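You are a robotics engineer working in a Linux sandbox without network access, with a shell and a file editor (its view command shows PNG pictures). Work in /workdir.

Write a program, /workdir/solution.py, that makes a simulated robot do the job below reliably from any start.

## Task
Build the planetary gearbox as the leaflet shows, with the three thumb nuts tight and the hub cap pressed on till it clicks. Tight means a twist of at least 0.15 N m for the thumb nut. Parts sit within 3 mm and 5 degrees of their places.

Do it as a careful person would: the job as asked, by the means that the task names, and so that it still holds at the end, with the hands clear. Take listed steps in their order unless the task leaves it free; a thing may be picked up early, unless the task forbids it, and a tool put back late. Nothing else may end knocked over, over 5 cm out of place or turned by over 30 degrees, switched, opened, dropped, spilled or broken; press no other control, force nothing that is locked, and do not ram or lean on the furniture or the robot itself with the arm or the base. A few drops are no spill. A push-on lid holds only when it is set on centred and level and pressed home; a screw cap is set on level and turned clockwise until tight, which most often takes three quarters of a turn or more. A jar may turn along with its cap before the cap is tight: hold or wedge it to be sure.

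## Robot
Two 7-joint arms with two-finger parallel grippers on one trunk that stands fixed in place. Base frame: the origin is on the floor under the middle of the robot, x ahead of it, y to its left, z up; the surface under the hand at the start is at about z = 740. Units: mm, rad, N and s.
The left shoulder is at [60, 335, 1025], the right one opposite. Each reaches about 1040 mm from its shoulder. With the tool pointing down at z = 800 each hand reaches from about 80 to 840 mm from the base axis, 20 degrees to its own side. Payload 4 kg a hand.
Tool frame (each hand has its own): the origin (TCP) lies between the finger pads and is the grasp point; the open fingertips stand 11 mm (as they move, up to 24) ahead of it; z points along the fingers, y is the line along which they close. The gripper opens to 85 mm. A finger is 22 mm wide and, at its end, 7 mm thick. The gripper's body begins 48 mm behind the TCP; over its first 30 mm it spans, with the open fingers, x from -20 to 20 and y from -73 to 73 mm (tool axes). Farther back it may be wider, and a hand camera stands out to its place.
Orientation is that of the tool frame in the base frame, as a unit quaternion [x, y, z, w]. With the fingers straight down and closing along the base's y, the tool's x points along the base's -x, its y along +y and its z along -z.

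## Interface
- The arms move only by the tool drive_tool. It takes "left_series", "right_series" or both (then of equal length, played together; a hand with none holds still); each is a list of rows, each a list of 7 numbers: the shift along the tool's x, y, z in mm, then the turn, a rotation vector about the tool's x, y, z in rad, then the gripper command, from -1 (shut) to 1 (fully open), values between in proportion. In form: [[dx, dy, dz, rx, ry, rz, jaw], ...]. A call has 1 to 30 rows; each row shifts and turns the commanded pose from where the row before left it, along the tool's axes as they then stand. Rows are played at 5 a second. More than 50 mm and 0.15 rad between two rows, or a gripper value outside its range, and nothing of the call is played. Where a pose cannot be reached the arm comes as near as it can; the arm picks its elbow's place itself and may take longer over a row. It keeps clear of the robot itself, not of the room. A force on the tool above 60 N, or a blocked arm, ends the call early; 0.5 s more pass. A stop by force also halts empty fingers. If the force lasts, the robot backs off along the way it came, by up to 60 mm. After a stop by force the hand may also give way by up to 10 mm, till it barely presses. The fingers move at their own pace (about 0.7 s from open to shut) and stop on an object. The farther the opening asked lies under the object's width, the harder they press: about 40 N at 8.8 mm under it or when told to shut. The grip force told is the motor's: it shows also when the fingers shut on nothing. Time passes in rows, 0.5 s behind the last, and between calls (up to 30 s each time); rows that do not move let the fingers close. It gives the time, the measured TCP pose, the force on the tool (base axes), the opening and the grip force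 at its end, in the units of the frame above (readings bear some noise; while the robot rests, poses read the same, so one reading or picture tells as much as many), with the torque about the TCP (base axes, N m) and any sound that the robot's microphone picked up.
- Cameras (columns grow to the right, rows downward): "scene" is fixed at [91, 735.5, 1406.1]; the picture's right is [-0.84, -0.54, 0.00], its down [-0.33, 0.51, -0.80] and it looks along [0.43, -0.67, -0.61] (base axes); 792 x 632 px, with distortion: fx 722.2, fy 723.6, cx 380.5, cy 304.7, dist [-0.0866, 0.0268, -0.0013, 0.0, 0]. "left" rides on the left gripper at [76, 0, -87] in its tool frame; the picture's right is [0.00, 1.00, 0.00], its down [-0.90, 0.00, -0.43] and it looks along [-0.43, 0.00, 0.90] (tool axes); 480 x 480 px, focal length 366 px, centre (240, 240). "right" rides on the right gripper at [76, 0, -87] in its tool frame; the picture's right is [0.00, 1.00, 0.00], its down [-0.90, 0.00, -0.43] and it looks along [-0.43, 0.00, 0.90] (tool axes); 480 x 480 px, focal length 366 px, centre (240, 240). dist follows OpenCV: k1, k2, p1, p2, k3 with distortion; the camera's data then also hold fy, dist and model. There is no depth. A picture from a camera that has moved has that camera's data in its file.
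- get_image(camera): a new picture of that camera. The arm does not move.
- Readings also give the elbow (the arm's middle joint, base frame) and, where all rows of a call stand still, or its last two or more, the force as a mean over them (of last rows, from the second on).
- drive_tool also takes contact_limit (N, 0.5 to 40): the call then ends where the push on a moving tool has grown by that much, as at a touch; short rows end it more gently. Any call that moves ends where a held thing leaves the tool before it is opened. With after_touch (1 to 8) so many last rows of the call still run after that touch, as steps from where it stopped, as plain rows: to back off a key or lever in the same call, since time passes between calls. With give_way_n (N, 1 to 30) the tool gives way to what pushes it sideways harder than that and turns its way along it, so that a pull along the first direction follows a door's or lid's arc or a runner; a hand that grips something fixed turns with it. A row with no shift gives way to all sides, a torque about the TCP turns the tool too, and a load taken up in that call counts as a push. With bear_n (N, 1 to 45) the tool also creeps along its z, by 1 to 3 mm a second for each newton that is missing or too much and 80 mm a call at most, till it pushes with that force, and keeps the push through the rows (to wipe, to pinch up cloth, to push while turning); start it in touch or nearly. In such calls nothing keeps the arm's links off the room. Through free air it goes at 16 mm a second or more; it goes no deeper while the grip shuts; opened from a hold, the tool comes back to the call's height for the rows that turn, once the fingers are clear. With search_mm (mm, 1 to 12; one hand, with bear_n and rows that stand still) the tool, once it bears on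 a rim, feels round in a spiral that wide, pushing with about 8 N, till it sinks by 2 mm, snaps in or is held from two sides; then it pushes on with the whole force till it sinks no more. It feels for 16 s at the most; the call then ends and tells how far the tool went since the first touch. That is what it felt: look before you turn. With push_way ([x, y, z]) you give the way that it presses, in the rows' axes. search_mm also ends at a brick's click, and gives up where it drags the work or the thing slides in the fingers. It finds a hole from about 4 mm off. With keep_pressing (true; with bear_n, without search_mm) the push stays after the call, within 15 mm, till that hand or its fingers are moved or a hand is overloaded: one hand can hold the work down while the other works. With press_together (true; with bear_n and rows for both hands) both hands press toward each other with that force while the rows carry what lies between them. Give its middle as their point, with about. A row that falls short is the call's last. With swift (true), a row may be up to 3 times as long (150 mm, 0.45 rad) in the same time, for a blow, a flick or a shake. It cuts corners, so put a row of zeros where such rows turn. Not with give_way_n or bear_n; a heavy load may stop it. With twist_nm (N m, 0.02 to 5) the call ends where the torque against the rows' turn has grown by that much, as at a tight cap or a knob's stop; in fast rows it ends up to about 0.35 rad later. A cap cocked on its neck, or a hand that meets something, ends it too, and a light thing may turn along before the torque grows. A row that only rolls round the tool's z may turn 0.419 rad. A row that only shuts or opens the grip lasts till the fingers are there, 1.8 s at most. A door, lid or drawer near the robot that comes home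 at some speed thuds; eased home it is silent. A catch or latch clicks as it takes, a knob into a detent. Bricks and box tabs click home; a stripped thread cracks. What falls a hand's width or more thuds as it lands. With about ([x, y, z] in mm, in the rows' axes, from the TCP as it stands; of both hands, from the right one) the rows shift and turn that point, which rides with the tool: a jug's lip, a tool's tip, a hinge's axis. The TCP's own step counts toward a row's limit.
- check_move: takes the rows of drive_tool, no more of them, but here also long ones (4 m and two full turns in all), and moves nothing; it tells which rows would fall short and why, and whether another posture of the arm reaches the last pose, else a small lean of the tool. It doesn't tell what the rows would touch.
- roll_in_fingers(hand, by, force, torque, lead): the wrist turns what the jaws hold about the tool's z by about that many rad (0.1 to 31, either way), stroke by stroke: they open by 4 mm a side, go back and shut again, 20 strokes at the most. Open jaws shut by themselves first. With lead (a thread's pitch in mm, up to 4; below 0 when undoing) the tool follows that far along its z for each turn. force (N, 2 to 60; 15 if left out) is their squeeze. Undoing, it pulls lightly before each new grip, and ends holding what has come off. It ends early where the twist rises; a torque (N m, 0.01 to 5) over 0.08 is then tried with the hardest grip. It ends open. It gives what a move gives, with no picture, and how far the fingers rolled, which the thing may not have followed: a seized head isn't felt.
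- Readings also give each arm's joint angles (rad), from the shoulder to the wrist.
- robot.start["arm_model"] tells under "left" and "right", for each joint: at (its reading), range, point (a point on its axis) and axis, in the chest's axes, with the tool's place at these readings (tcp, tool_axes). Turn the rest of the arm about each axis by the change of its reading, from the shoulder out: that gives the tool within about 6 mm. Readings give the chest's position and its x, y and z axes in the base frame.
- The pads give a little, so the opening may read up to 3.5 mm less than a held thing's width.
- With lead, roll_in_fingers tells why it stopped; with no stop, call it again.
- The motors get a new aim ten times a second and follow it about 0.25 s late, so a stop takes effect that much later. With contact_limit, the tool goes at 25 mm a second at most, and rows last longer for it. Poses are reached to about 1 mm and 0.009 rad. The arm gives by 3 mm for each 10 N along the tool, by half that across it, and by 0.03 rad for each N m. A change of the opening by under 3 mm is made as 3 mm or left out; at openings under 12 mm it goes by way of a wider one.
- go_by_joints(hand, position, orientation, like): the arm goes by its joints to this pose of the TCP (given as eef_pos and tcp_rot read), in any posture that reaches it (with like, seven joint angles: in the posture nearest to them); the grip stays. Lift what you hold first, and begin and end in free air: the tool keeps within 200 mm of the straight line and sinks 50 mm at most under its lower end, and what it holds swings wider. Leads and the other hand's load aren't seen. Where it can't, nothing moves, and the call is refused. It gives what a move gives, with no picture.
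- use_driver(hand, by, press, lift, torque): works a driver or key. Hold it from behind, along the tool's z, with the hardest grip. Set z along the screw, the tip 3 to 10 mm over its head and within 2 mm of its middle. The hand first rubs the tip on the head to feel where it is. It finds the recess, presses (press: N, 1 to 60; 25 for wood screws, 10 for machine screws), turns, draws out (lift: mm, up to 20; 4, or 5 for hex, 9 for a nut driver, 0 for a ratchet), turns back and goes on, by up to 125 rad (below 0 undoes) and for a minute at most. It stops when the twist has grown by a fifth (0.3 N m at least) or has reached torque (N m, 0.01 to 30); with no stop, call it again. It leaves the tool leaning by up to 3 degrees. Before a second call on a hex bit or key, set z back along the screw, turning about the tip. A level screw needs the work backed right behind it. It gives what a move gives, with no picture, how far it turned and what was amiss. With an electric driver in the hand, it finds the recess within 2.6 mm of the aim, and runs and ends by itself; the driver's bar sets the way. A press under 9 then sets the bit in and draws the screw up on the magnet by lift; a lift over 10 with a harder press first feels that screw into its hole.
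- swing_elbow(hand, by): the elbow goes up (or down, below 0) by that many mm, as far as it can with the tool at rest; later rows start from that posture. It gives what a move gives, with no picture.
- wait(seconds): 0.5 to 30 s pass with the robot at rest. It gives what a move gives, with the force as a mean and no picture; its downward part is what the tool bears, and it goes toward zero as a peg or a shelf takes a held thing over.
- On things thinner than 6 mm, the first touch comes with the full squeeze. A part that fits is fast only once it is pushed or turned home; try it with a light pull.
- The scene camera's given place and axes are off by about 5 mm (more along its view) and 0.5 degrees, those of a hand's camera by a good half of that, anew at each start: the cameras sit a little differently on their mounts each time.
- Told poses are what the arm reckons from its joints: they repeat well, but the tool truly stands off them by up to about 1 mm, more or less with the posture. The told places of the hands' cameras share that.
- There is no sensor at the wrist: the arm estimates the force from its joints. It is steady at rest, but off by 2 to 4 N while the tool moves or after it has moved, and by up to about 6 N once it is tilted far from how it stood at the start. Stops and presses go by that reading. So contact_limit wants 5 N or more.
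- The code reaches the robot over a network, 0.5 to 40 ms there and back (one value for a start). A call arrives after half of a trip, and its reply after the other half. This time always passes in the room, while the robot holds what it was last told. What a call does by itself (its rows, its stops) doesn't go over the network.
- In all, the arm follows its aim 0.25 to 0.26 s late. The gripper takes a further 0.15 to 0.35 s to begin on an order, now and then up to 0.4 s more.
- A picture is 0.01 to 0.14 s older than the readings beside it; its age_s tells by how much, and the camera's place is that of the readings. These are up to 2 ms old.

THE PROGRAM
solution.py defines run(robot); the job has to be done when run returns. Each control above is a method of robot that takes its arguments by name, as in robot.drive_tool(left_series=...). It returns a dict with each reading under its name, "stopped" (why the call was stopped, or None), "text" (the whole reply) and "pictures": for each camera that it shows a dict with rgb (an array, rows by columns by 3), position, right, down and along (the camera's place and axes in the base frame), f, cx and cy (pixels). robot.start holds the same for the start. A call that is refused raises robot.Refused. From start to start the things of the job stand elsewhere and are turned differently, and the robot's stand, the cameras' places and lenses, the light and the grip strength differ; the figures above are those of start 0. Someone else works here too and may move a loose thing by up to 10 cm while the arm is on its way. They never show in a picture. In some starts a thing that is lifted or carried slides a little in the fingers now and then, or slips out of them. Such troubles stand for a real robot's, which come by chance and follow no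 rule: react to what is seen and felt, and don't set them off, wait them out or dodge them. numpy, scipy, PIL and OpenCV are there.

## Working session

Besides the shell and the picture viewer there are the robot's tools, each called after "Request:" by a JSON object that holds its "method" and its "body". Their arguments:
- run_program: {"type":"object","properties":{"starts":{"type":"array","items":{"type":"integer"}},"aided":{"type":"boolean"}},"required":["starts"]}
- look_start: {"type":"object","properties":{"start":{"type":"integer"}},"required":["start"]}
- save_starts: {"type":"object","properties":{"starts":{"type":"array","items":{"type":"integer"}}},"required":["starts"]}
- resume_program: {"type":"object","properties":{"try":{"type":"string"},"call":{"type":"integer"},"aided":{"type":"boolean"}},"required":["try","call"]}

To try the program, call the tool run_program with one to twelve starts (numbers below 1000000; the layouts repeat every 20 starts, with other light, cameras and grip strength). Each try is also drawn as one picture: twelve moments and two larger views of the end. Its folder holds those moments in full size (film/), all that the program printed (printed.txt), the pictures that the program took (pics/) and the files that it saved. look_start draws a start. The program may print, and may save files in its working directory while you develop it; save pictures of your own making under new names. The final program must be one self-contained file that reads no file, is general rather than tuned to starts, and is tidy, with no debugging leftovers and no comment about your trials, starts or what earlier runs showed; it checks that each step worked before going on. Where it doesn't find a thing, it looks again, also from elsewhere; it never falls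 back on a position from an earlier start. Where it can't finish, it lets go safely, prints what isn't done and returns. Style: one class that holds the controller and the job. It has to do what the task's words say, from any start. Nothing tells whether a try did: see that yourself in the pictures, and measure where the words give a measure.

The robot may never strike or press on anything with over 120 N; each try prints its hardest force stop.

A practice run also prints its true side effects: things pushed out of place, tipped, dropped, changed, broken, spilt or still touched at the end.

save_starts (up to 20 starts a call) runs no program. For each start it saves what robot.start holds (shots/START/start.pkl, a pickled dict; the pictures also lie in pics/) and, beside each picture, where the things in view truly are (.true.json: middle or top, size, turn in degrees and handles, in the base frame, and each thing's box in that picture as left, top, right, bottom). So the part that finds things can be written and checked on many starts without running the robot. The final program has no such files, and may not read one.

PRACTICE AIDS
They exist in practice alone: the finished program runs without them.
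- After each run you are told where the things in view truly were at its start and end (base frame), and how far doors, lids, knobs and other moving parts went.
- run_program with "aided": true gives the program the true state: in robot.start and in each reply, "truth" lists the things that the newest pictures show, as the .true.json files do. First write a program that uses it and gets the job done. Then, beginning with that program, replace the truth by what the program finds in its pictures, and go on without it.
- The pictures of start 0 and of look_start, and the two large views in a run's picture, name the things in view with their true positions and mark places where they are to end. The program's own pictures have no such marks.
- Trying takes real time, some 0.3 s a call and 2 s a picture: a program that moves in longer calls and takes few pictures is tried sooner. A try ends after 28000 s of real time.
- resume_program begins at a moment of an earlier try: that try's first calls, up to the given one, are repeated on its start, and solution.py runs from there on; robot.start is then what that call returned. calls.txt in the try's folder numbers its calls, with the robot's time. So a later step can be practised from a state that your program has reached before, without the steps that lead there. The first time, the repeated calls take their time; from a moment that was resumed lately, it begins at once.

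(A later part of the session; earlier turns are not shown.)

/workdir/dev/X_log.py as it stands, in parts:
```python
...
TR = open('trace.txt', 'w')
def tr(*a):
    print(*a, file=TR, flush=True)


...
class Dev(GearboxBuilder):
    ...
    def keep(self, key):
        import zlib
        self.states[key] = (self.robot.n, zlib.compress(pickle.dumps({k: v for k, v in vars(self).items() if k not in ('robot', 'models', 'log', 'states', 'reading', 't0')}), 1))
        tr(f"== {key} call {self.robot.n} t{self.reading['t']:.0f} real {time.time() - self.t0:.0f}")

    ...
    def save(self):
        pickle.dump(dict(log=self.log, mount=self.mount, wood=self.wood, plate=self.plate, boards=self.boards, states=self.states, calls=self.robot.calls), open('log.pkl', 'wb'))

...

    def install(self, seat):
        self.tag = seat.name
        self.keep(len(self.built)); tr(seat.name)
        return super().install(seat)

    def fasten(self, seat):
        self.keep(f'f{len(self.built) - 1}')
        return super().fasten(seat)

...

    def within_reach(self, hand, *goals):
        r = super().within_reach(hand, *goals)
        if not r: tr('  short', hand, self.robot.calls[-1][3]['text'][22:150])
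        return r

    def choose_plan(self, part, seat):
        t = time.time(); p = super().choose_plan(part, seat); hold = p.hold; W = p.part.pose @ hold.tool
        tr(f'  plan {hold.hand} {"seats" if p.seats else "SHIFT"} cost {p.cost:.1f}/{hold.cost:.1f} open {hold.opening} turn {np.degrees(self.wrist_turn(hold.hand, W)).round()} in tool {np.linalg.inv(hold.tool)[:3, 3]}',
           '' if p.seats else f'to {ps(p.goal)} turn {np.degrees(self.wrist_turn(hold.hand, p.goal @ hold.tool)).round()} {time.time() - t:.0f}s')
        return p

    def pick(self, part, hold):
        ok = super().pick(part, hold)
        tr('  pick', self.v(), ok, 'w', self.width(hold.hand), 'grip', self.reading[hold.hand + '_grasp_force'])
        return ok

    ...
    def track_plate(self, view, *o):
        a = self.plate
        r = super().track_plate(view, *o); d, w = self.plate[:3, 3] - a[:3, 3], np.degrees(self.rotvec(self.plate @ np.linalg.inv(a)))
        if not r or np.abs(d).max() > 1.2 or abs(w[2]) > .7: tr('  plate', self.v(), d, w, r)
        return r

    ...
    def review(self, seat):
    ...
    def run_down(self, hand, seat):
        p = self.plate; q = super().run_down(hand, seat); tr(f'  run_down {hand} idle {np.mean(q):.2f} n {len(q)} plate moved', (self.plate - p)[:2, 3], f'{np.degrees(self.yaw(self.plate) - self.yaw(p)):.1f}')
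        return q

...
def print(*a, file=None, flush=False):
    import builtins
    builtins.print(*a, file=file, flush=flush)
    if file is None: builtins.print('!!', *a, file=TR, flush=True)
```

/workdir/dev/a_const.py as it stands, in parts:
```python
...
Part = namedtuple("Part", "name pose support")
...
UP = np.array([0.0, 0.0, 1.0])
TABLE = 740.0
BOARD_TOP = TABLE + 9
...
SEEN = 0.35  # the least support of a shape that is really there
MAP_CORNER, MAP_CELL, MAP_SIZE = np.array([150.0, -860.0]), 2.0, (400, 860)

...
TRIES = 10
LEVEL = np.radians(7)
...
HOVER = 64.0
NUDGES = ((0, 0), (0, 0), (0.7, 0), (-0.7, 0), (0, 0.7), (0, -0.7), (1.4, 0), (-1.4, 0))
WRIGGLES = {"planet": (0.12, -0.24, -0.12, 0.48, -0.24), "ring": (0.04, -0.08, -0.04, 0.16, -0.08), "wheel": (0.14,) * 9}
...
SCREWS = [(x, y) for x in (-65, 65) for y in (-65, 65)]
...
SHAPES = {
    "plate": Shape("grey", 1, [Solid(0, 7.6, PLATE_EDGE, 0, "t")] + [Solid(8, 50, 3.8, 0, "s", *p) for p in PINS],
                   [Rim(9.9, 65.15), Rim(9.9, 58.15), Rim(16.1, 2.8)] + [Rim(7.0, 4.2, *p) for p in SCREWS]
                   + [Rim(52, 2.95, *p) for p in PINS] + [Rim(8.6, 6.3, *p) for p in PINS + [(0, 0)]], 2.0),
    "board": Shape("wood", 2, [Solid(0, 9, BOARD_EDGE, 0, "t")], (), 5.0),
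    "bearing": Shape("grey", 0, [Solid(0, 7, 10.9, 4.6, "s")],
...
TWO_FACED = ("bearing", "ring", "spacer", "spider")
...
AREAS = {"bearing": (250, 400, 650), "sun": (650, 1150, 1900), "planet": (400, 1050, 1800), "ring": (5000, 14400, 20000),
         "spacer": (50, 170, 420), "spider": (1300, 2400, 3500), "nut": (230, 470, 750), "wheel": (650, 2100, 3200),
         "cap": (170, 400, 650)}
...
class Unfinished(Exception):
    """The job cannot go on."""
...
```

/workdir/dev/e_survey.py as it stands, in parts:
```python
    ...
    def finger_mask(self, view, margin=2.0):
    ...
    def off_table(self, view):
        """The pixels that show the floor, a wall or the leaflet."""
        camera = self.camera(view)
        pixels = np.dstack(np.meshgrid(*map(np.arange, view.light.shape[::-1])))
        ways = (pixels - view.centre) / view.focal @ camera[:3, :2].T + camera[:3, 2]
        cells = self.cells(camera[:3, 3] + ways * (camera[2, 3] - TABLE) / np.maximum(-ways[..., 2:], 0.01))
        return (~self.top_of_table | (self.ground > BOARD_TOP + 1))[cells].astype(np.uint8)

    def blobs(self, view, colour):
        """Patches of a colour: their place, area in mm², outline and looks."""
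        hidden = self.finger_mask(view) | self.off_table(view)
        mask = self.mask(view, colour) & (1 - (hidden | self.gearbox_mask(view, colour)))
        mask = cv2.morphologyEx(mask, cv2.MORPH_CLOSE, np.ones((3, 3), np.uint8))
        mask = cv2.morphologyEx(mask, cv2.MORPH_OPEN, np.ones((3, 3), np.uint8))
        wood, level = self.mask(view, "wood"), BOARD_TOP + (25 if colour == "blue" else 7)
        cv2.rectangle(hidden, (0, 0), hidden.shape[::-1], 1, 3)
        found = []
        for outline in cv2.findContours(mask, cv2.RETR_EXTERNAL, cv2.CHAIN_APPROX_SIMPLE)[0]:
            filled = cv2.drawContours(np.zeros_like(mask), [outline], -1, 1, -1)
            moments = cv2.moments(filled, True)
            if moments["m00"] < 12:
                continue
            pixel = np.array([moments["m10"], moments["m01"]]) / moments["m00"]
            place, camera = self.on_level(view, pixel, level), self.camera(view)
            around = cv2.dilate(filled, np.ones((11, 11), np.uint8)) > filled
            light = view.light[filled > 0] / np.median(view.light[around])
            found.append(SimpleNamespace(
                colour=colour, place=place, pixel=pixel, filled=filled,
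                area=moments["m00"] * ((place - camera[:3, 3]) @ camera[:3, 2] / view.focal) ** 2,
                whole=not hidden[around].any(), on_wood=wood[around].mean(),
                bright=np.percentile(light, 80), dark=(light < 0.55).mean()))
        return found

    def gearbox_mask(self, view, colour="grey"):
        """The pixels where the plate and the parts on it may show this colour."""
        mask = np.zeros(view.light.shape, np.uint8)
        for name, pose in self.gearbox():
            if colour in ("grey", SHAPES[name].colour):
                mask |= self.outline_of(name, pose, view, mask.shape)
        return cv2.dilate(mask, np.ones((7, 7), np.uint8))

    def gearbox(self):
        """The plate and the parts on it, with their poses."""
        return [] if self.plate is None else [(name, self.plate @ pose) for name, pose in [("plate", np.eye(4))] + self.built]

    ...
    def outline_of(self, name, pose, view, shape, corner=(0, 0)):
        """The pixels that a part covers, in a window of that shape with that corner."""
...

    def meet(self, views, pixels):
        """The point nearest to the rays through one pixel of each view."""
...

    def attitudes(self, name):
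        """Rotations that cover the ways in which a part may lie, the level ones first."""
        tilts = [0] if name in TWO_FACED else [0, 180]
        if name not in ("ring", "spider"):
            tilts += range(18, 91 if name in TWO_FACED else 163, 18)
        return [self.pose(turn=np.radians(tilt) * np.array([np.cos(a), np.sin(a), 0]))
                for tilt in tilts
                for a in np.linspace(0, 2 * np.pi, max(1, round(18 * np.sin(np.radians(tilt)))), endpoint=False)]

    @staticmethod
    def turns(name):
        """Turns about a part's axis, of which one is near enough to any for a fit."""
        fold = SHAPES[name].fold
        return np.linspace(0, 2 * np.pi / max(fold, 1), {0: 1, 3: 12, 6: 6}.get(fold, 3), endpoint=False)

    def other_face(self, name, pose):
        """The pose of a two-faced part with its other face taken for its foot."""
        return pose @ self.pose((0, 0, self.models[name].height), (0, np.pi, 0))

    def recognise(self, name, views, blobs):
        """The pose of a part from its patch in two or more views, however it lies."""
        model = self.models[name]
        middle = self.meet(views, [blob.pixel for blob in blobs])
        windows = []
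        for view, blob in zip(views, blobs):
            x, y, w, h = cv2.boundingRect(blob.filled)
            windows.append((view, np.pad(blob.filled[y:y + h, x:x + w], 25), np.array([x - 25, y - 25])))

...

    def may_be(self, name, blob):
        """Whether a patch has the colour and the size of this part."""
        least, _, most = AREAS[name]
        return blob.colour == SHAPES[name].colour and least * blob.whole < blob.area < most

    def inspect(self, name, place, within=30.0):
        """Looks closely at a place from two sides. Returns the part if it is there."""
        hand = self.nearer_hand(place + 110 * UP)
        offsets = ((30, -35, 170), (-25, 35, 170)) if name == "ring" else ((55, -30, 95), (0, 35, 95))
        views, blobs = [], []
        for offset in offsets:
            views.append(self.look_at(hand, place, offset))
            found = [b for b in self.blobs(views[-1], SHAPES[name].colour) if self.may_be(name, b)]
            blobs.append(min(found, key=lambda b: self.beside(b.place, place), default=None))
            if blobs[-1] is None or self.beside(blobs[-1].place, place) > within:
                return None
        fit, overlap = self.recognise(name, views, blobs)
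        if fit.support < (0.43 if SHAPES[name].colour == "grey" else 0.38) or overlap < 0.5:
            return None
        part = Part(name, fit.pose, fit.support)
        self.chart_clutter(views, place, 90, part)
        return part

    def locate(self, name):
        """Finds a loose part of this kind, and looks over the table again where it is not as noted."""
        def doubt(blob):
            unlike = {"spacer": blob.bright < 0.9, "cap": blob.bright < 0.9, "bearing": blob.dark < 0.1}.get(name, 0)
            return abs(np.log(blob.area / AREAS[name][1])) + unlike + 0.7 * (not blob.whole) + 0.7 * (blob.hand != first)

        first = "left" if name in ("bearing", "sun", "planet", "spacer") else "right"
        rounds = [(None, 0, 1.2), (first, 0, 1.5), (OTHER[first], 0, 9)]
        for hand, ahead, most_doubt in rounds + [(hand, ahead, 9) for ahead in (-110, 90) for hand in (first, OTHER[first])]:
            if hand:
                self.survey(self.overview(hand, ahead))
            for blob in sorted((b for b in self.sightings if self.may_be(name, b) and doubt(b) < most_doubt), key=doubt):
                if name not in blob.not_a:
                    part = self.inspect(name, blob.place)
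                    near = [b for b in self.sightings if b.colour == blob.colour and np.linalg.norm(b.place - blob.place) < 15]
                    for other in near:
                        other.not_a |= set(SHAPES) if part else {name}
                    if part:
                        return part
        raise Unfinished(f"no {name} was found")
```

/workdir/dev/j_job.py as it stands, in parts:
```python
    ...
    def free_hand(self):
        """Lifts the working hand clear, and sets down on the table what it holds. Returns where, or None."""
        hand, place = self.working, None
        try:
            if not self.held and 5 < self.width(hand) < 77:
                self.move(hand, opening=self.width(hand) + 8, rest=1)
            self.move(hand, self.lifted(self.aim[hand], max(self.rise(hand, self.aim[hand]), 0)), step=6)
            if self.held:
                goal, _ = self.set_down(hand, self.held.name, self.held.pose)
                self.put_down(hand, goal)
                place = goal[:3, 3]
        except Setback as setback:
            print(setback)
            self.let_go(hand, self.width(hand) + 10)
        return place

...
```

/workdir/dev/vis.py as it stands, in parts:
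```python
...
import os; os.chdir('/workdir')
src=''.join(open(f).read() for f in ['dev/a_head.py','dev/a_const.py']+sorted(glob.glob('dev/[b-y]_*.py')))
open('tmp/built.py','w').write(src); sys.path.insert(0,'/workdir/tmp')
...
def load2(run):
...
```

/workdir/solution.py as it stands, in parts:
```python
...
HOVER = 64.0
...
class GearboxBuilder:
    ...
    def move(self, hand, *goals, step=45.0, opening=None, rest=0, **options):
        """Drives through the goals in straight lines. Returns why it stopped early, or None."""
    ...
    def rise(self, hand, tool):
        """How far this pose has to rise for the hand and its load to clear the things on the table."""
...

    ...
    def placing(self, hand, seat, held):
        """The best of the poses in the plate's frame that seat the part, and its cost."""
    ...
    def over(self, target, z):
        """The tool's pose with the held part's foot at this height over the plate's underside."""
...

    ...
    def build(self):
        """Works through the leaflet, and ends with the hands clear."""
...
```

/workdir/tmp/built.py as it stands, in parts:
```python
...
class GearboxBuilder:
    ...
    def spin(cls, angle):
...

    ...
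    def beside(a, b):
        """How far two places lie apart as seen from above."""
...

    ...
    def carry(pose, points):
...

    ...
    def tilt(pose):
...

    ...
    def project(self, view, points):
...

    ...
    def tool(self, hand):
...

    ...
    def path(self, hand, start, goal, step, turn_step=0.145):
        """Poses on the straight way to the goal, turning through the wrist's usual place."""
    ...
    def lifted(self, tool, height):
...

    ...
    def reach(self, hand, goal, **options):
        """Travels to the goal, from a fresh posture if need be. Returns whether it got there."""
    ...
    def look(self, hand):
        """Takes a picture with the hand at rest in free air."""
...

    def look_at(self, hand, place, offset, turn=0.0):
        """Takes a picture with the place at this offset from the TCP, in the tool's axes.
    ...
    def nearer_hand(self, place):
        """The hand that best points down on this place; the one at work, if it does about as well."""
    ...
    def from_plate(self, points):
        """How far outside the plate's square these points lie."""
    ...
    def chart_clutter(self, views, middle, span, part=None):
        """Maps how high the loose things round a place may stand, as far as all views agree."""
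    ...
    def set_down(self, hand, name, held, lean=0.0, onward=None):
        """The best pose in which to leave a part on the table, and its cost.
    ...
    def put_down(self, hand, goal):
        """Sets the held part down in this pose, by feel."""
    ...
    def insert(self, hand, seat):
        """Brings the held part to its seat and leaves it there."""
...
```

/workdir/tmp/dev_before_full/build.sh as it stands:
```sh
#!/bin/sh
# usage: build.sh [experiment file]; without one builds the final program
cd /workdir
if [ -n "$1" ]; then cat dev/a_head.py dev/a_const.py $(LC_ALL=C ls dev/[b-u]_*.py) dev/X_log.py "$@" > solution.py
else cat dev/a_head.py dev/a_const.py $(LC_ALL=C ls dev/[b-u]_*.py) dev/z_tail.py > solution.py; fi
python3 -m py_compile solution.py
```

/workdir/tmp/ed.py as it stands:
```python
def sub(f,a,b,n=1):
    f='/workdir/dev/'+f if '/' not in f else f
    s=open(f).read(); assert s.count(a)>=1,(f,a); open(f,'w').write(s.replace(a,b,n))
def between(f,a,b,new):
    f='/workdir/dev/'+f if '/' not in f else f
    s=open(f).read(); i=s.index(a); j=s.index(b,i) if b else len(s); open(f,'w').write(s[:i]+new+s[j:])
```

```bash
cd /workdir; ls runs/026_start17 runs/026_start17/film; grep -h -A14 "^spacer" runs/026_start9/trace.txt runs/026_start17/trace.txt runs/026_start6/trace.txt runs/026_start1/trace.txt | grep "^spacer\|held\|lower\|plan" | cut -c1-130 | head -90
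```

```text
runs/026_start17:
calls.txt
film
film.png
log.pkl
pics
printed.txt
solution.py
trace.txt

runs/026_start17/film:
00_0s.png
01_46s.png
02_84s.png
03_137s.png
04_192s.png
05_270s.png
06_374s.png
07_521s.png
08_681s.png
09_841s.png
10_987s.png
11_1139s.png
spacer
  plan left seats cost 3.9/3.6 open 27 turn [ 0. -0. 27.] in tool [-0.  -0.  34.2] 
  held v89 shift [-0.64  0.15 -0.04] turn [-0.1  0.1 -0.4] s0.48 
  lower gap -0.5 [ 0.16 -0.3 ] [-0.03 -0.3 ] turn [ 0. -0. 82.]
  held v90 shift [ 0.09 -0.15  0.03] turn [ 0.   0.  -0.3] s0.54 
spacer
  plan left seats cost 0.2/0.0 open 27 turn [ 0. -0. -1.] in tool [-0.  -0.  34.2] 
  held v95 shift [-0.52 -0.07 -0.02] turn [-0.  0. -0.] s0.52 
  lower gap 0.3 [-0.14  0.37] [-0.52  0.04] turn [ 0.  0. 22.]
  held v96 shift [ 0.23 -0.14  0.02] turn [-0.   0.   0.2] s0.57 
spacer
  plan left seats cost 3.5/3.4 open 27 turn [ -0.  -0. -32.] in tool [-0.  -0.  34.2] 
  held v101 shift [-0.45  0.09 -0.04] turn [-0.1  0.2  0.1] s0.48 
  lower gap -0.2 [-0.3   0.53] [-0.57 -0.52] turn [  0.   0. -38.]
  held v102 shift [ 0.32 -0.09  0.03] turn [ 0.1 -0.   0.2] s0.55 
  plan right seats cost 1.2/0.1 open 76.5 turn [-0.  0. 20.] in tool [  0.   -15.25  19.48] 
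  held v107 shift [-0.17  0.79 -1.72] turn [-0.6  0.4 -3.6] s0.64 SLID
  lower gap 0.6 [-0.21  0.  ] [ 0.41 -0.78] turn [  1.   1. -72.]
spacer
  plan left seats cost 1.9/1.0 open 27 turn [-0. -0.  1.] in tool [-0.  -0.  34.2] 
  held v79 shift [-0.2  -0.04 -0.01] turn [0.  0.  0.2] s0.52 
  lower gap 1.0 [-0.34  0.28] [0.03 0.02] turn [ 0.  0. -9.]
  held v80 shift [-0.44 -0.06  1.41] turn [-0.  -0.5  0. ] s0.58 SLID
spacer
  plan right seats cost 0.8/0.6 open 27 turn [-0. -0. -0.] in tool [ 0.   0.  34.2] 
  held v85 shift [-1.15 -0.17 -0.08] turn [0.  0.1 0.3] s0.58 SLID
  lower gap 33.1 [0.37 0.58] [0.19 0.3 ] turn [ -0.   0. -70.]
  held v86 shift [ 0.05  0.01 -0.01] turn [-0.   0.1  0.2] s0.55 
  lower gap 32.5 [0.12 0.25] [-0.58  0.24] turn [ -1.   0. -70.]
  held v87 shift [ 0.05  0.01 -0.01] turn [-0.   0.1  0.3] s0.55 
  lower gap 32.0 [-1.01 -0.45] [-1.51  0.09] turn [ -1.   1. -70.]
  held v88 shift [ 0.04 -0.01 -0.02] turn [-0.   0.1  0.3] s0.55 
  lower gap 31.5 [-0.33  0.56] [-0.15  0.24] turn [ -1.   0. -70.]
  held v89 shift [ 0.06  0.01 -0.01] turn [-0.   0.   0.2] s0.53 
  lower gap -1.3 [-1.1   0.35] [-0.83 -0.43] turn [ -1.   1. -70.]
  held v90 shift [ 0.05 -0.13  0.01] turn [ 0.   0.  -0.1] s0.59 
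spacer
  plan right SHIFT cost 11.9/5.2 open 27 turn [45.  1. 14.] in tool [ 3.14  0.   32.78] to [ 630. -140.  740.] r[  -0.   -0. -150.
  plan right seats cost 0.1/0.0 open 27 turn [-0. -0. -1.] in tool [ 0.   0.  34.2] 
  held v98 shift [ 0.26 -0.26  0.01] turn [ 0.  -0.   0.1] s0.62 
  lower gap 0.6 [ 0.3  -0.31] [0.08 0.01] turn [ 0.  0. 51.]
  held v99 shift [0.39 0.09 0.01] turn [-0.  -0.   0.1] s0.54 
  plan right seats cost 0.2/0.1 open 76.5 turn [-0.  0. 20.] in tool [  0.   -15.25  19.48] 
spacer
  plan left seats cost 0.7/0.0 open 27 turn [ 0.  0. -1.] in tool [-0.  -0.  34.2] 
  held v81 shift [ 0.11 -0.37  0.8 ] turn [ 0.4  1.2 -1.1] s0.47 
  lower gap -0.6 [-1.13  0.57] [-0.39 -0.35] turn [  2.  -1. -80.]
  held v82 shift [0.1  0.18 0.01] turn [ 0.  0. -0.] s0.40 
spacer
  plan left seats cost 0.6/0.1 open 27 turn [ 0. -0. -1.] in tool [-0.  -0.  34.2] 
  held v87 shift [-0.34  0.2  -0.01] turn [-0.1 -0.   0.1] s0.55 
  lower gap 32.3 [ 0.12 -0.5 ] [-0.21 -0.2 ] turn [ 0. -1. 40.]
  held v88 shift [ 0.08 -0.06 -0.  ] turn [-0.   0.1 -0.2] s0.51 
  lower gap 33.0 [ 0.93 -0.74] [ 0.16 -0.77] turn [ 0. -0. 40.]
  held v89 shift [0.   0.01 0.  ] turn [-0.   0.  -0.2] s0.54 
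  lower gap 33.0 [-0.11 -0.36] [-0.21 -0.32] turn [ 0. -0. 40.]
  held v90 shift [ 0.24 -0.03  0.02] turn [ 0.  -0.1  0. ] s0.47 
  lower gap -1.0 [-0.45 -0.38] [ 0.41 -0.1 ] turn [ 0. -0. 40.]
  held v91 shift [0.1  0.11 0.01] turn [ 0. -0.  0.] s0.48 
spacer
  plan left seats cost 0.7/0.0 open 27 turn [-0. -0.  1.] in tool [-0.  -0.  34.2] 
  held v96 shift [-0.38 -0.   -0.03] turn [ 0.   0.1 -0. ] s0.41 
  lower gap -0.8 [0.63 0.53] [ 0.11 -0.17] turn [  0.  -0. -20.]
  held v97 shift [-0.07 -0.07 -0.01] turn [-0.   0.   0.1] s0.40 
  plan right seats cost 0.6/0.1 open 76.5 turn [ 0. -0. 20.] in tool [  0.   -15.25  19.48] 
  held v102 shift [-0.04  0.67 -0.1 ] turn [-0.3 -0.1  0.3] s0.58 
spacer
  plan left seats cost 0.3/0.0 open 27 turn [-0. -0.  0.] in tool [-0.  -0.  34.2] 
  held v77 shift [-0.47  0.06 -0.04] turn [-0.1  0.1 -0. ] s0.57 
  lower gap -0.5 [-0.36 -0.97] [-0.14 -0.04] turn [ 0. -0. 94.]
  held v78 shift [-0.14  0.07  0.  ] turn [-0.   0.  -0.1] s0.63 
spacer
  plan left seats cost 0.1/0.0 open 27 turn [-0. -0.  1.] in tool [-0.  -0.  34.2] 
  held v83 shift [-0.54 -0.03 -0.05] turn [0.  0.1 0. ] s0.65 
  lower gap 32.9 [-0.32  0.11] [-0.36 -0.28] turn [ 0. -0. 34.]
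  held v84 shift [ 0.02  0.03 -0.02] turn [ 0.   0.1 -0.1] s0.63 
  lower gap 33.1 [-0.28 -0.11] [-0.53 -0.21] turn [ 0. -0. 34.]
  held v85 shift [ 0.03  0.03 -0.02] turn [-0.   0.  -0.1] s0.62 
  lower gap 33.7 [-0.11 -0.28] [-0.39 -0.04] turn [ 0. -0. 34.]
  held v86 shift [-0.04 -0.02 -0.01] turn [ 0.  -0.1 -0.1] s0.64 
  lower gap -0.6 [-0.29  0.59] [ 0.21 -0.32] turn [-0. -0. 34.]
  held v87 shift [0.02 0.07 0.02] turn [-0.   0.   0.1] s0.64 
spacer
  plan left seats cost 0.3/0.1 open 27 turn [  0.  -0. -30.] in tool [-0.  -0.  34.2] 
  held v92 shift [-0.77  0.03 -0.07] turn [-0.   0.2 -0. ] s0.59 
  lower gap -0.6 [ 0.16 -0.51] [-0.38 -0.33] turn [  0.  -0. -26.]
  held v93 shift [-0.06 -0.06 -0.  ] turn [-0.   0.  -0.1] s0.51 
  plan right seats cost 1.2/0.1 open 76.5 turn [ -0.   0. -40.] in tool [-0.   15.25 19.48] 
  held v98 shift [-0.33 -0.27 -0.33] turn [ 0.7  0.  -0.6] s0.54 
  lower gap 0.1 [0.12 0.04] [-0.04  0.1 ] turn [ 1. -1. 63.]
```

View /workdir/runs/026_start17/film.png

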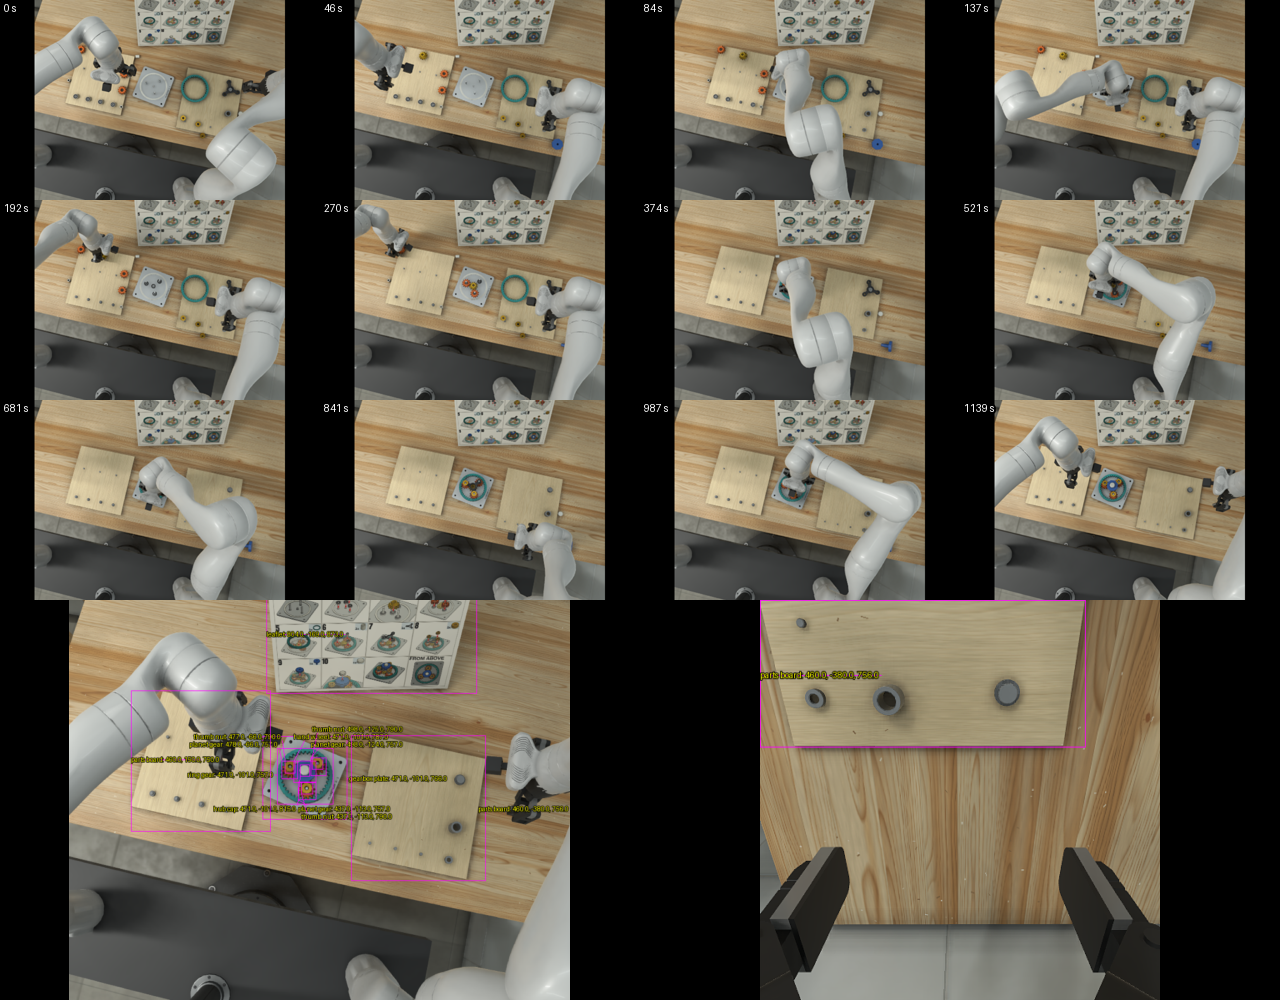

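```bash
cd /workdir; cat > tmp/t34.py <<'E'
import sys,re,collections,numpy as np
np.set_printoptions(precision=2,suppress=True,linewidth=200)
S=collections.defaultdict(list)
num=lambda s:[float(x) for x in re.findall(r'-?\d+\.?\d*',s)]
for r in sys.argv[1:]:
    name=None
    for l in open(f'{r}/trace.txt'):
        if re.fullmatch(r'[a-z]+\n',l): name=l.strip()
        m=re.match(r'  inspect v\d+ \[.*?\] \[(.*?)\] tilt 0',l)
        if m: z=num(m[1])[2]; first=True; gaps=[]
        m=re.match(r'  held v\d+ shift \[(.*?)\]',l)
        if m and first: sh=num(m[1]); first=False
        m=re.match(r'  lower gap (\S+)',l)
        if m: gaps.append(float(m[1]))
        m=re.match(r'  review v\d+ SEATED \[(.*?)\]',l)
        if m and gaps: S[name].append([z,*sh,gaps[-1],len(gaps),*num(m[1])]); gaps=[]
for n,v in S.items():
    v=np.array(v); v[:,0]-=np.where(v[:,0]<745,740,749)
    print(n.ljust(8),len(v),'median',np.median(v,0),'sd',1.48*np.median(abs(v-np.median(v,0)),0))
print(np.array(sorted(S['spacer'],key=lambda r:r[5])))
E
python3 tmp/t34.py runs/024* runs/026*
```

```text
bearing  43 median [ 6.11 -0.17 -0.06 -0.04  0.5   1.   -0.01 -0.02  0.11] sd [0.47 0.27 0.12 0.06 0.44 0.   0.13 0.16 0.46]
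sun      9 median [ 0.04 -0.35  0.04  0.04  0.2   1.   -0.06  0.08 -0.08] sd [0.31 0.13 0.1  0.03 0.44 0.   0.18 0.13 0.65]
planet   27 median [ 0.12 -0.08 -0.05 -0.04  0.3   1.   -0.03  0.05  0.32] sd [0.37 0.24 0.1  0.06 0.15 0.   0.19 0.28 0.31]
ring     9 median [ 0.38  0.08 -0.04  0.17  0.2   1.   -0.18  0.33  0.46] sd [0.3  0.19 0.09 0.07 0.3  0.   0.19 0.49 0.21]
spacer   27 median [-0.26 -0.34 -0.03 -0.03 -0.2   1.   -0.09  0.06 -0.3 ] sd [0.44 0.27 0.09 0.03 0.74 0.   0.18 0.25 0.4 ]
spider   9 median [ 5.15 -0.04  0.48 -0.48  0.6   1.   -0.05  0.04  0.49] sd [0.3  0.25 0.28 0.56 0.3  0.   0.18 0.15 0.34]
nut      27 median [-0.29 -0.27  0.02  0.07  7.5   1.   -0.08 -0.01  6.74] sd [0.77 0.25 0.1  0.09 0.59 0.   0.12 0.19 0.43]
wheel    9 median [ 0.29 -0.09 -0.04  0.08 -0.1   1.   -0.02 -0.07  0.74] sd [0.27 0.33 0.19 0.03 0.15 0.   0.34 0.25 0.31]
cap      9 median [-0.02 -0.2   0.06  0.03  0.1   1.   -0.09  0.26  1.74] sd [0.4  0.13 0.16 0.03 0.44 0.   0.49 0.33 0.4 ]
[[740.04  -0.32  -0.06  -0.01   0.5    1.    -0.29   0.2   -0.79]
 [748.76  -0.73   0.    -0.05  -0.3    1.    -0.18   0.14  -0.38]
 [748.32  -0.33  -0.04  -0.04  -0.4    1.     0.01  -0.23  -0.49]
 [748.38  -0.12   0.09  -0.01   0.4    1.     0.13   0.06  -0.62]
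 [749.17  -0.26   0.01  -0.01   0.3    1.     0.11  -0.13  -0.17]
 [740.51  -0.14  -0.07  -0.02   0.9    1.    -0.33  -0.09   0.47]
 [748.36  -0.41  -0.1   -0.03  -0.8    1.     0.04   0.23   0.32]
 [739.96   0.21  -0.14   0.01   0.4    1.    -0.25   0.04  -0.57]
 [747.66  -0.36   0.21  -0.65  -0.4    1.    -0.13   0.2   -0.3 ]
 [739.7   -0.34   0.13  -0.03   0.4    1.    -0.27  -0.18   0.39]
 [748.64  -0.33   0.03  -0.03  -0.2    1.    -0.1    0.22  -0.58]
 [739.64  -0.1   -0.04  -0.01   0.2    1.     0.17   0.32   1.32]
 [739.21   0.01  -0.03  -0.02   0.4    1.     0.32   0.18  -0.42]
 [748.49  -0.47   0.06  -0.04  -0.5    1.    -0.16   0.25  -0.44]
 [748.74  -0.77   0.03  -0.07  -0.6    1.     0.22   0.05  -0.32]
 [740.06  -0.2   -0.04  -0.01   1.     1.    -0.21  -0.32   1.77]
 [740.04   0.26  -0.26   0.01   0.6    1.    -0.05   0.19  -0.25]
 [748.86   0.11  -0.37   0.8   -0.6    1.    -0.09  -0.18   0.15]
 [748.23  -0.38  -0.    -0.03  -0.8    1.    -0.07  -0.53  -0.29]
 [748.67  -0.64   0.15  -0.04  -0.5    1.     0.08  -0.24  -0.56]
 [749.01  -0.52  -0.07  -0.02   0.3    1.    -0.29   0.04   2.05]
 [748.86  -0.45   0.09  -0.04  -0.2    1.    -0.18   0.12  -0.26]
 [749.13  -0.44   0.03  -0.03   0.2    2.    -0.09  -0.12   0.01]
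 [748.79  -0.62  -0.08  -0.02  -0.2    2.    -0.03   0.32  -0.35]
 [749.01  -0.54  -0.03  -0.05  -0.6    4.    -0.06   0.29  -0.66]
 [748.26  -0.34   0.2   -0.01  -1.     4.    -0.18   0.52   0.16]
 [748.05  -1.15  -0.17  -0.08  -1.3    5.     0.16  -0.01  -0.33]]
```

```bash
cd /workdir; cp -r dev tmp/dev_026; PYTHONPATH=tmp python3 - <<'E'
from ed import *
sub('a_const.py','(0.7, 0), (-0.7, 0), (0, 0.7), (0, -0.7), (1.4, 0), (-1.4, 0))','(-0.7, 0), (0.7, 0), (0, 0.7), (0, -0.7), (-1.4, 0), (1.4, 0))')
sub('a_const.py','''MAP_CORNER,''','''PLAIN = 0.52  # the support of a fit that leaves no doubt
MAP_CORNER,''')
between('e_survey.py','    def blobs(self','        mask = cv2.morphologyEx(mask, cv2.MORPH_OPEN','''    def blobs(self, view, colour):
        """The patches of a colour that belong to loose things on the table."""
        hidden = self.finger_mask(view) | self.off_table(view)
        mask = self.mask(view, colour) & (1 - (hidden | self.gearbox_mask(view, colour)))
        return self.patches(view, colour, mask, hidden, 3)

    def patches(self, view, colour, mask, hidden, gaps):
        """The patches of a mask, closed over gaps of so many pixels: their place, area in mm², outline and looks."""
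        mask = cv2.morphologyEx(mask, cv2.MORPH_CLOSE, cv2.getStructuringElement(cv2.MORPH_ELLIPSE, (gaps, gaps)) | (gaps < 4))
''')
sub('e_survey.py','''        if name not in ("ring", "spider"):
            tilts += range(18, 91 if name in TWO_FACED else 163, 18)
''','''        tilts += range(18, 55 if name == "ring" else 91 if name in TWO_FACED else 163, 18)
''')
between('e_survey.py','    def recognise(self','    def may_be','''    def recognise(self, name, views, blobs, others=()):
        """The part that shows as these patches in two views, however it lies among the others, or None."""
        model = self.models[name]
        middle = self.meet(views, [blob.pixel for blob in blobs])
        windows = []
        for view, blob in zip(views, blobs):
            x, y, w, h = cv2.boundingRect(blob.filled)
            windows.append((view, np.pad(blob.filled[y:y + h, x:x + w], 25), np.array([x - 25, y - 25])))

        def outlines(pose):
            return [(self.outline_of(name, pose, view, patch.shape, corner), patch, corner)
                    for view, patch, corner in windows]

        def overlap(pose):
            both, either = np.sum([((a & b).sum(), (a | b).sum()) for a, b, _ in outlines(pose)], axis=0)
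            return both / either

        def centred(attitude):
            pose = self.pose(middle) @ attitude @ self.pose(-model.middle)
            pixels = [self.centre_of(outline) + corner for outline, _, corner in outlines(pose)]
            return self.pose(middle - self.meet(views, pixels)) @ pose

        def merit(fit):
            return (fit.support - 0.2) * fit.count ** 0.5 * (0.5 + overlap(fit.pose))

        def best_fit(poses, lean):
            slack = (4, 4, 4, lean, lean, 0.2)
            rough = [self.fit(name, pose @ self.spin(turn), views, slack, (4, 3, 2, 1.5))
                     for pose in poses for turn in self.turns(name)]
            return max((self.fit(name, fit.pose, views, slack, (2, 1.5, 1, 1, 1, 1), others)
                        for fit in sorted(rough, key=merit)[-8:]), key=merit)

        poses = [centred(attitude) for attitude in self.attitudes(name)]
        level = [pose for pose in poses if abs(pose[2, 2]) > 0.999]
        leaning = sorted((pose for pose in poses if abs(pose[2, 2]) < 0.999), key=overlap, reverse=True)
        best = best_fit(level + [self.pose((*middle[:2], z)) for z in (TABLE, BOARD_TOP)], 1e-3)
        plain = best.support > PLAIN and best.pose[2, 2] > 0 and overlap(best.pose) > 0.8
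        free = best_fit([best.pose] + leaning[:6 if plain else None], 0.2)
        if abs(free.pose[2, 2]) < np.cos(LEVEL) and merit(free) > 1.05 * merit(best):
            best = free
        if best.support < 0.43 or overlap(best.pose) < (0.3 if others else 0.5):
            return None
        pose = self.other_face(name, best.pose) if name in TWO_FACED and best.pose[2, 2] < 0 else best.pose
        for z in (TABLE, BOARD_TOP):
            if self.tilt(pose) < 0.01 and abs(pose[2, 3] - z) < 2:
                pose = self.fit(name, self.lifted(pose, z - pose[2, 3]), views, (1, 1, 0.3, 1e-3, 1e-3, 0.1), (1.5, 1, 1)).pose
        return Part(name, pose, best.support)

''')
between('e_survey.py','        fit, overlap = self.recognise','    def locate','''        part = self.recognise(name, views, blobs)
        if part:
            self.chart_clutter(views, place, 90, part)
        return part

    def gearbox_views(self):
        """Two pictures of the whole gearbox, each with the plate's pose in it."""
        views = []
        for turn in (0.9, -0.9):
            middle = self.carry(self.plate, (0, 0, 15))
            views.append(self.look_at(self.nearer_hand(middle + 125 * UP), middle, (8, 0, 125), turn))
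            self.track_plate(views[-1])
            views[-1].plate = self.plate
        return views

    def changed(self, before, view):
        """The pixels in which the gearbox now looks different."""
        def looks(v):
            return np.dstack([np.log(v.light + 20) / 0.16, v.hue / 0.25])

        def marks(v):
            return self.project(v, self.carry(v.plate, [(x, y, 20) for x, y in SCREWS])).astype(np.float32)

        new, slack = looks(view), np.ones((3, 3), np.uint8)
        old = cv2.warpPerspective(looks(before), cv2.getPerspectiveTransform(marks(before), marks(view)),
                                  view.light.shape[::-1], borderMode=cv2.BORDER_REPLICATE)
        new -= np.median(new - old, axis=(0, 1))
        return np.maximum(new - cv2.dilate(old, slack), cv2.erode(old, slack) - new).max(2) > 1

    def find_fallen(self, name, earlier):
        """Returns the part if it has come to lie on the gearbox since the earlier pictures of it."""
        views, blobs, colour = [], [], SHAPES[name].colour
        for before in earlier:
            self.reach(before.hand, self.plate @ np.linalg.inv(before.plate) @ before.tool, opening=85)
            view = self.look(before.hand)
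            self.track_plate(view)
            view.plate, hidden = self.plate, self.finger_mask(view, 4)
            mask = self.changed(before, view) & self.mask(view, colour) & (1 - hidden)
            found = [b for b in self.patches(view, colour, mask, hidden, 9) if self.from_plate(b.place) < 30]
            views.append(view)
            blobs.append(max(found, key=lambda b: b.area, default=None))
            if not found or blobs[-1].area < 0.3 * AREAS[name][0]:
                return None
        part = self.recognise(name, views, blobs, self.gearbox())
        if part and all(np.linalg.norm((part.pose - pose)[:3, 3]) > 4 for _, pose in self.gearbox()):
            self.chart_clutter(views, part.pose[:3, 3], 90, part)
            return part
        return None

''')
between('e_survey.py','            moments = cv2.moments(filled','            place, camera = self.on_level','''            if filled.sum() < 12:
                continue
            pixel = self.centre_of(filled)
''')
sub('e_survey.py','area=moments["m00"] *','area=filled.sum() *')
sub('e_survey.py','''    def blobs(self''','''    @staticmethod
    def centre_of(mask):
        moments = cv2.moments(mask, True)
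        return np.array([moments["m10"], moments["m01"]]) / max(moments["m00"], 1)

    def blobs(self''')
sub('e_survey.py',' | (gaps < 4))',')')
sub('e_survey.py','cv2.getStructuringElement(cv2.MORPH_ELLIPSE, (gaps, gaps))','np.ones((gaps, gaps), np.uint8)')
sub('e_survey.py','mask, hidden, 9)','mask, hidden, 7)')
between('j_job.py','    def install(self','    def fasten','''    def bring(self, part, seat):
        """Brings the part to its seat, or first to a better place. Returns where to look for it if it is not seated."""
        try:
            plan = self.choose_plan(part, seat)
            if not self.pick(plan.part, plan.hold):
                return self.middle_of(part.name, part.pose)
            if plan.seats:
                self.insert(plan.hold.hand, seat)
            else:
                self.put_down(plan.hold.hand, plan.goal)
            return self.middle_of(part.name, plan.goal)
        except Setback as setback:
            print(setback)
            below = self.tool(self.working)[:3, 3] * (1, 1, 0) + BOARD_TOP * UP
            place = self.free_hand()
            return below if place is None else place

    def install(self, seat):
        """Finds a part for this seat and fits it."""
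        count, earlier = len(self.built), self.gearbox_views()
        part = self.locate(seat.name)
        self.bad_grasps = []
        for _ in range(TRIES):
            place = self.bring(part, seat)
            part = self.review(seat)
            if len(self.built) > count:
                return
            part = (self.find_fallen(seat.name, earlier) or part or self.inspect(seat.name, place, 45)
                    or self.locate(seat.name))
        raise Unfinished(f"a {seat.name} could not be fitted")

''')
sub('j_job.py','''                goal, _ = self.set_down(hand, self.held.name, self.held.pose)
                self.put_down(hand, goal)
                place = goal[:3, 3]
''','''                name = self.held.name
                goal, _ = self.set_down(hand, name, self.held.pose)
                self.put_down(hand, goal)
                place = self.middle_of(name, goal)
''')
sub('e_survey.py','''    def other_face(''','''    def middle_of(self, name, pose):
        return self.carry(pose, self.models[name].middle)

    def other_face(''')
sub('X_log.py','''    def within_reach(''','''    def find_fallen(self, name, earlier):
        t = time.time(); p = super().find_fallen(name, earlier)
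        tr('  fallen', self.v(), p and f'{(np.linalg.inv(self.plate) @ p.pose)[:3, 3]} tilt {np.degrees(self.tilt(p.pose)):.0f} s{p.support:.2f}', f'{time.time() - t:.0f}s')
        return p

    def within_reach(''')
E
cat > tmp/t35.py <<'E'
# re-run recognise on all logged inspect pairs
import sys; sys.path.insert(0,'dev')
from vis import *
import re,time
for run in sys.argv[1:]:
    g,L=load2(run); name=None
    for l in open(f'runs/{run}/trace.txt'):
        if re.fullmatch(r'[a-z]+\n',l): name=l.strip()
        m=re.match(r'  inspect v(\d+) \[(.*?)\] (.*)',l)
        if not m: continue
        i=int(m[1]); place=np.array([float(x) for x in m[2].split()])
        if 'inspect' not in L.tags[i-1] or L.tags[i-1][1:]!=L.tags[i][1:]: continue
        p=g.d['log'][i]; g.plate,g.built=p['plate'],p['built']
        views=[L[i-1],L[i]]; blobs=[min([b for b in g.blobs(v,SHAPES[name].colour) if g.may_be(name,b)],key=lambda b:g.beside(b.place,place),default=None) for v in views]
        if None in blobs or any(g.beside(b.place,place)>45 for b in blobs): continue
        t=time.time(); q=g.recognise(name,views,blobs); t=time.time()-t
        old=re.match(r'\[(.*?)\] tilt (\d+) s(\S+)',m[3])
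        same=(q is None and not old) or (q and old and abs(np.degrees(g.tilt(q.pose))-float(old[2]))<4 and np.linalg.norm(q.pose[:3,3]-[float(x) for x in old[1].split()])<1.5)
        if not same or t>6: print(run,name,i,m[3],'->',q and f'{q.pose[:3,3]} tilt {np.degrees(g.tilt(q.pose)):.0f} s{q.support:.2f}',f'{t:.1f}s',flush=True)
E
(OMP_NUM_THREADS=1 timeout 550 python3 tmp/t35.py 026_start4 026_start10 026_start9 026_start1 024_start8 > tmp/o1.txt 2>&1 &  sleep 3; OMP_NUM_THREADS=1 timeout 550 python3 tmp/t35.py 026_start17 026_start6 024_start0 024_start13 024_start3 024_start17 > tmp/o2.txt 2>&1; wait); cat tmp/o1.txt tmp/o2.txt
```

```text
026_start4 sun 47 None -> [288.24 289.46 744.83] tilt 21 s0.58 12.8s
026_start4 sun 53 None -> [288.22 289.02 747.39] tilt 22 s0.56 13.1s
026_start4 sun 63 [283.14 288.89 761.27] tilt 162 s0.40 -> [288.19 288.55 747.56] tilt 22 s0.59 13.4s
026_start4 sun 66 None -> [285.31 296.08 746.58] tilt 19 s0.54 13.2s
026_start4 sun 72 None -> [285.44 295.84 746.93] tilt 19 s0.58 13.3s
026_start4 sun 82 [281.19 296.37 760.51] tilt 164 s0.42 -> [285.58 296.2  746.32] tilt 19 s0.60 12.9s
026_start4 sun 85 None -> [285.36 296.11 746.8 ] tilt 19 s0.54 13.5s
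026_start4 sun 91 None -> [285.39 296.19 746.49] tilt 19 s0.55 13.4s
026_start4 sun 101 None -> [285.4  295.78 747.34] tilt 19 s0.58 13.2s
026_start4 sun 111 None -> [285.65 296.42 746.49] tilt 19 s0.52 14.3s
026_start9 sun 56 [624.59 383.99 749.42] tilt 0 s0.54 -> [624.59 384.02 749.24] tilt 0 s0.54 13.6s
026_start9 planet 63 [458.61 478.17 749.09] tilt 0 s0.56 -> [458.62 478.18 749.05] tilt 0 s0.56 6.4s
026_start9 planet 69 [474.52 349.17 749.12] tilt 0 s0.54 -> [474.53 349.19 749.06] tilt 0 s0.54 6.4s
026_start9 planet 75 [432.21  48.12 740.07] tilt 0 s0.54 -> [432.21  48.13 740.03] tilt 0 s0.54 6.4s
026_start9 spider 105 [ 590.22 -259.76  753.73] tilt 0 s0.65 -> [ 590.22 -259.76  753.73] tilt 0 s0.65 19.7s
026_start1 sun 44 [667.04 368.58 749.41] tilt 0 s0.55 -> [667.04 368.61 749.22] tilt 0 s0.55 12.6s
026_start1 planet 50 [509.26 420.84 749.12] tilt 0 s0.56 -> [509.27 420.86 749.06] tilt 0 s0.56 6.1s
026_start1 planet 62 [515.8  226.86 749.26] tilt 0 s0.56 -> [515.81 226.89 749.13] tilt 0 s0.56 6.1s
024_start8 sun 44 [595.16 433.49 747.38] tilt 24 s0.58 -> [595.14 433.51 747.43] tilt 23 s0.59 12.9s
024_start8 sun 47 [329.72  -0.43 739.93] tilt 0 s0.61 -> [329.72  -0.43 739.96] tilt 0 s0.61 13.6s
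024_start8 planet 53 [414.99 451.65 744.91] tilt 15 s0.64 -> [414.98 451.66 744.9 ] tilt 15 s0.64 6.1s
024_start8 planet 56 [670.92 319.83 740.47] tilt 0 s0.61 -> [670.92 319.89 740.25] tilt 0 s0.61 6.1s
024_start8 planet 62 [376.81  67.82 739.51] tilt 0 s0.61 -> [376.81  67.77 739.75] tilt 0 s0.61 6.3s
024_start8 planet 68 [424.21 300.08 749.02] tilt 0 s0.60 -> [424.21 300.08 749.01] tilt 0 s0.60 6.2s
024_start8 spider 109 [ 539.83 -310.2   754.35] tilt 0 s0.51 -> [ 539.86 -310.17  754.31] tilt 0 s0.63 19.4s
024_start8 cap 218 [ 277.65 -335.33  755.09] tilt 173 s0.69 -> [ 277.43 -335.85  755.38] tilt 180 s0.63 1.5s
026_start17 sun 47 [573.17 162.74 749.04] tilt 0 s0.45 -> [573.18 162.75 749.02] tilt 0 s0.45 12.7s
026_start17 planet 53 [507.24  42.84 748.81] tilt 0 s0.52 -> [507.24  42.82 748.91] tilt 0 s0.52 6.1s
026_start17 planet 59 [428.89  34.47 749.44] tilt 0 s0.60 -> [428.9   34.41 749.22] tilt 0 s0.60 6.0s
026_start17 planet 65 [581.21 276.02 749.19] tilt 0 s0.52 -> [581.21 276.05 749.09] tilt 0 s0.52 6.2s
026_start6 sun 48 [440.6  343.94 748.85] tilt 0 s0.46 -> [440.6  343.93 748.93] tilt 0 s0.46 13.3s
026_start6 planet 60 [391.49 258.29 749.31] tilt 0 s0.49 -> [391.5  258.32 749.14] tilt 0 s0.49 6.2s
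026_start6 planet 66 [379.7  -47.29 739.49] tilt 0 s0.46 -> [379.71 -47.36 739.82] tilt 0 s0.46 6.5s
024_start0 sun 44 [450.23 377.46 748.97] tilt 0 s0.57 -> [450.23 377.46 748.98] tilt 0 s0.57 13.1s
024_start0 planet 50 [474.76 219.21 749.35] tilt 0 s0.58 -> [474.77 219.25 749.17] tilt 0 s0.58 6.4s
024_start0 planet 56 [451.56 281.47 748.37] tilt 0 s0.57 -> [451.56 281.4  748.7 ] tilt 0 s0.57 6.6s
024_start0 planet 62 [620.17 430.9  749.45] tilt 0 s0.59 -> [620.18 430.95 749.23] tilt 0 s0.59 6.4s
024_start13 sun 59 [537.12 421.29 749.25] tilt 0 s0.58 -> [537.12 421.32 749.15] tilt 0 s0.58 13.7s
024_start13 planet 66 [332.35 445.16 745.93] tilt 18 s0.59 -> [332.35 445.15 745.94] tilt 18 s0.59 6.3s
024_start13 planet 75 [375.58 219.65 749.63] tilt 0 s0.58 -> [375.59 219.71 749.33] tilt 0 s0.58 6.2s
024_start13 planet 81 [262.26 289.72 748.08] tilt 24 s0.60 -> [262.26 289.72 748.08] tilt 24 s0.60 6.2s
024_start13 planet 84 [270.46  80.4  740.06] tilt 0 s0.53 -> [270.46  80.4  740.03] tilt 0 s0.53 6.4s
024_start3 sun 45 [610.86 301.   749.57] tilt 0 s0.53 -> [610.87 301.05 749.3 ] tilt 0 s0.53 12.9s
024_start3 planet 51 [490.59 336.09 748.87] tilt 0 s0.54 -> [490.59 336.08 748.94] tilt 0 s0.54 6.1s
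024_start3 planet 63 [528.96 250.84 748.36] tilt 0 s0.56 -> [528.96 250.76 748.69] tilt 0 s0.56 6.2s
024_start17 sun 46 [573.89 163.28 748.45] tilt 0 s0.50 -> [573.87 163.23 748.73] tilt 0 s0.50 13.4s
024_start17 planet 52 [507.91  43.02 749.32] tilt 0 s0.53 -> [507.92  43.06 749.15] tilt 0 s0.53 6.0s
024_start17 planet 58 [429.75  34.48 749.77] tilt 0 s0.60 -> [429.75  34.38 749.39] tilt 0 s0.60 6.1s
024_start17 planet 64 [581.79 276.2  748.93] tilt 0 s0.53 -> [581.79 276.2  748.96] tilt 0 s0.53 6.5s
024_start17 nut 172 [ 298.   -370.83  758.93] tilt 139 s0.43 -> [ 309.6  -370.3   745.27] tilt 39 s0.64 3.8s
```

```bash
cd /workdir; sed -i 's/overlap(best.pose) > 0.8/overlap(best.pose) > 0.68/' dev/e_survey.py; cat > dev/S.py <<'E'


class Stress(Dev):
    """drops parts over the gearbox on purpose"""
    def setup(self, first, seed, p=0.7, most=2):
        self.rng, self.first, self.p, self.most, self.drops = np.random.default_rng(seed), first, p, most, {}

    def insert(self, hand, seat):
        k, rng = len(self.built), self.rng
        if k >= self.first and self.drops.get(k, 0) < self.most and rng.random() < self.p:
            self.drops[k] = self.drops.get(k, 0) + 1
            target, _ = self.placing(hand, seat, self.held.pose)
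            end = self.over(target, max(HOVER, seat.entry + 10))
            start = self.lifted(self.aim[hand], max(self.rise(hand, self.aim[hand]), 0))
            way = (start - end)[:3, 3] * (1, 1, 0); way /= np.linalg.norm(way)
            back = rng.uniform(3, 75) if seat.name not in ('ring',) else rng.uniform(3, 110)
            at = self.pose(way * back + np.r_[rng.normal(0, 6, 2), 0]) @ end
            self.reach(hand, at)
            tr('  DROP', seat.name, (np.linalg.inv(self.plate) @ self.tool(hand) @ self.held.pose)[:3, 3])
            self.held.width += 0
            self.move(hand, self.pose(-way * 12) @ self.aim[hand], opening=self.held.width + 9, step=4, rest=1)
        return super().insert(hand, seat)

    def screw_down(self, seat):
        hand = self.nearer_hand(self.carry(self.plate, (seat.x, seat.y, HOVER + 30)))
        self.run_down(hand, seat)
E
cat > dev/SF.py <<'E'


def run(robot):
    g = Stress(robot)
    import os, re
    seed = int(abs(robot.start['left_eef_pos'][0] * 10 + robot.start['right_eef_pos'][1] * 100))
    tr('cwd', os.getcwd(), seed)
    g.setup((0, 4, 8)[seed % 3], seed)
    try:
        g.build()
    except Exception as e:
        tr('!! CRASH', traceback.format_exc()); print('CRASH', repr(e)[:200])
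    finally:
        g.keep('end')
        g.save()
E
cat >> dev/X_log.py <<'E'
E
PYTHONPATH=tmp python3 - <<'E'
from ed import *
sub('X_log.py','''    if file is None: builtins.print('!!', *a, file=TR, flush=True)''','''    if file is None: builtins.print('!!', *a, file=TR, flush=True)''')
sub('X_log.py','''    builtins.print(*a, file=file, flush=flush)
''','''    if file is not None or not str(a[0]).startswith('the '): builtins.print(*[str(x)[:60] if file is None else x for x in a], file=file, flush=flush)
''')
sub('X_log.py',"('robot', 'models', 'log', 'states', 'reading', 't0')","('robot', 'models', 'log', 'states', 'reading', 't0', 'rng')")
E
sh dev/build.sh dev/S.py dev/SF.py && python3 -m pyflakes solution.py | head
```

```text
python3.13: No module named pyflakes
```

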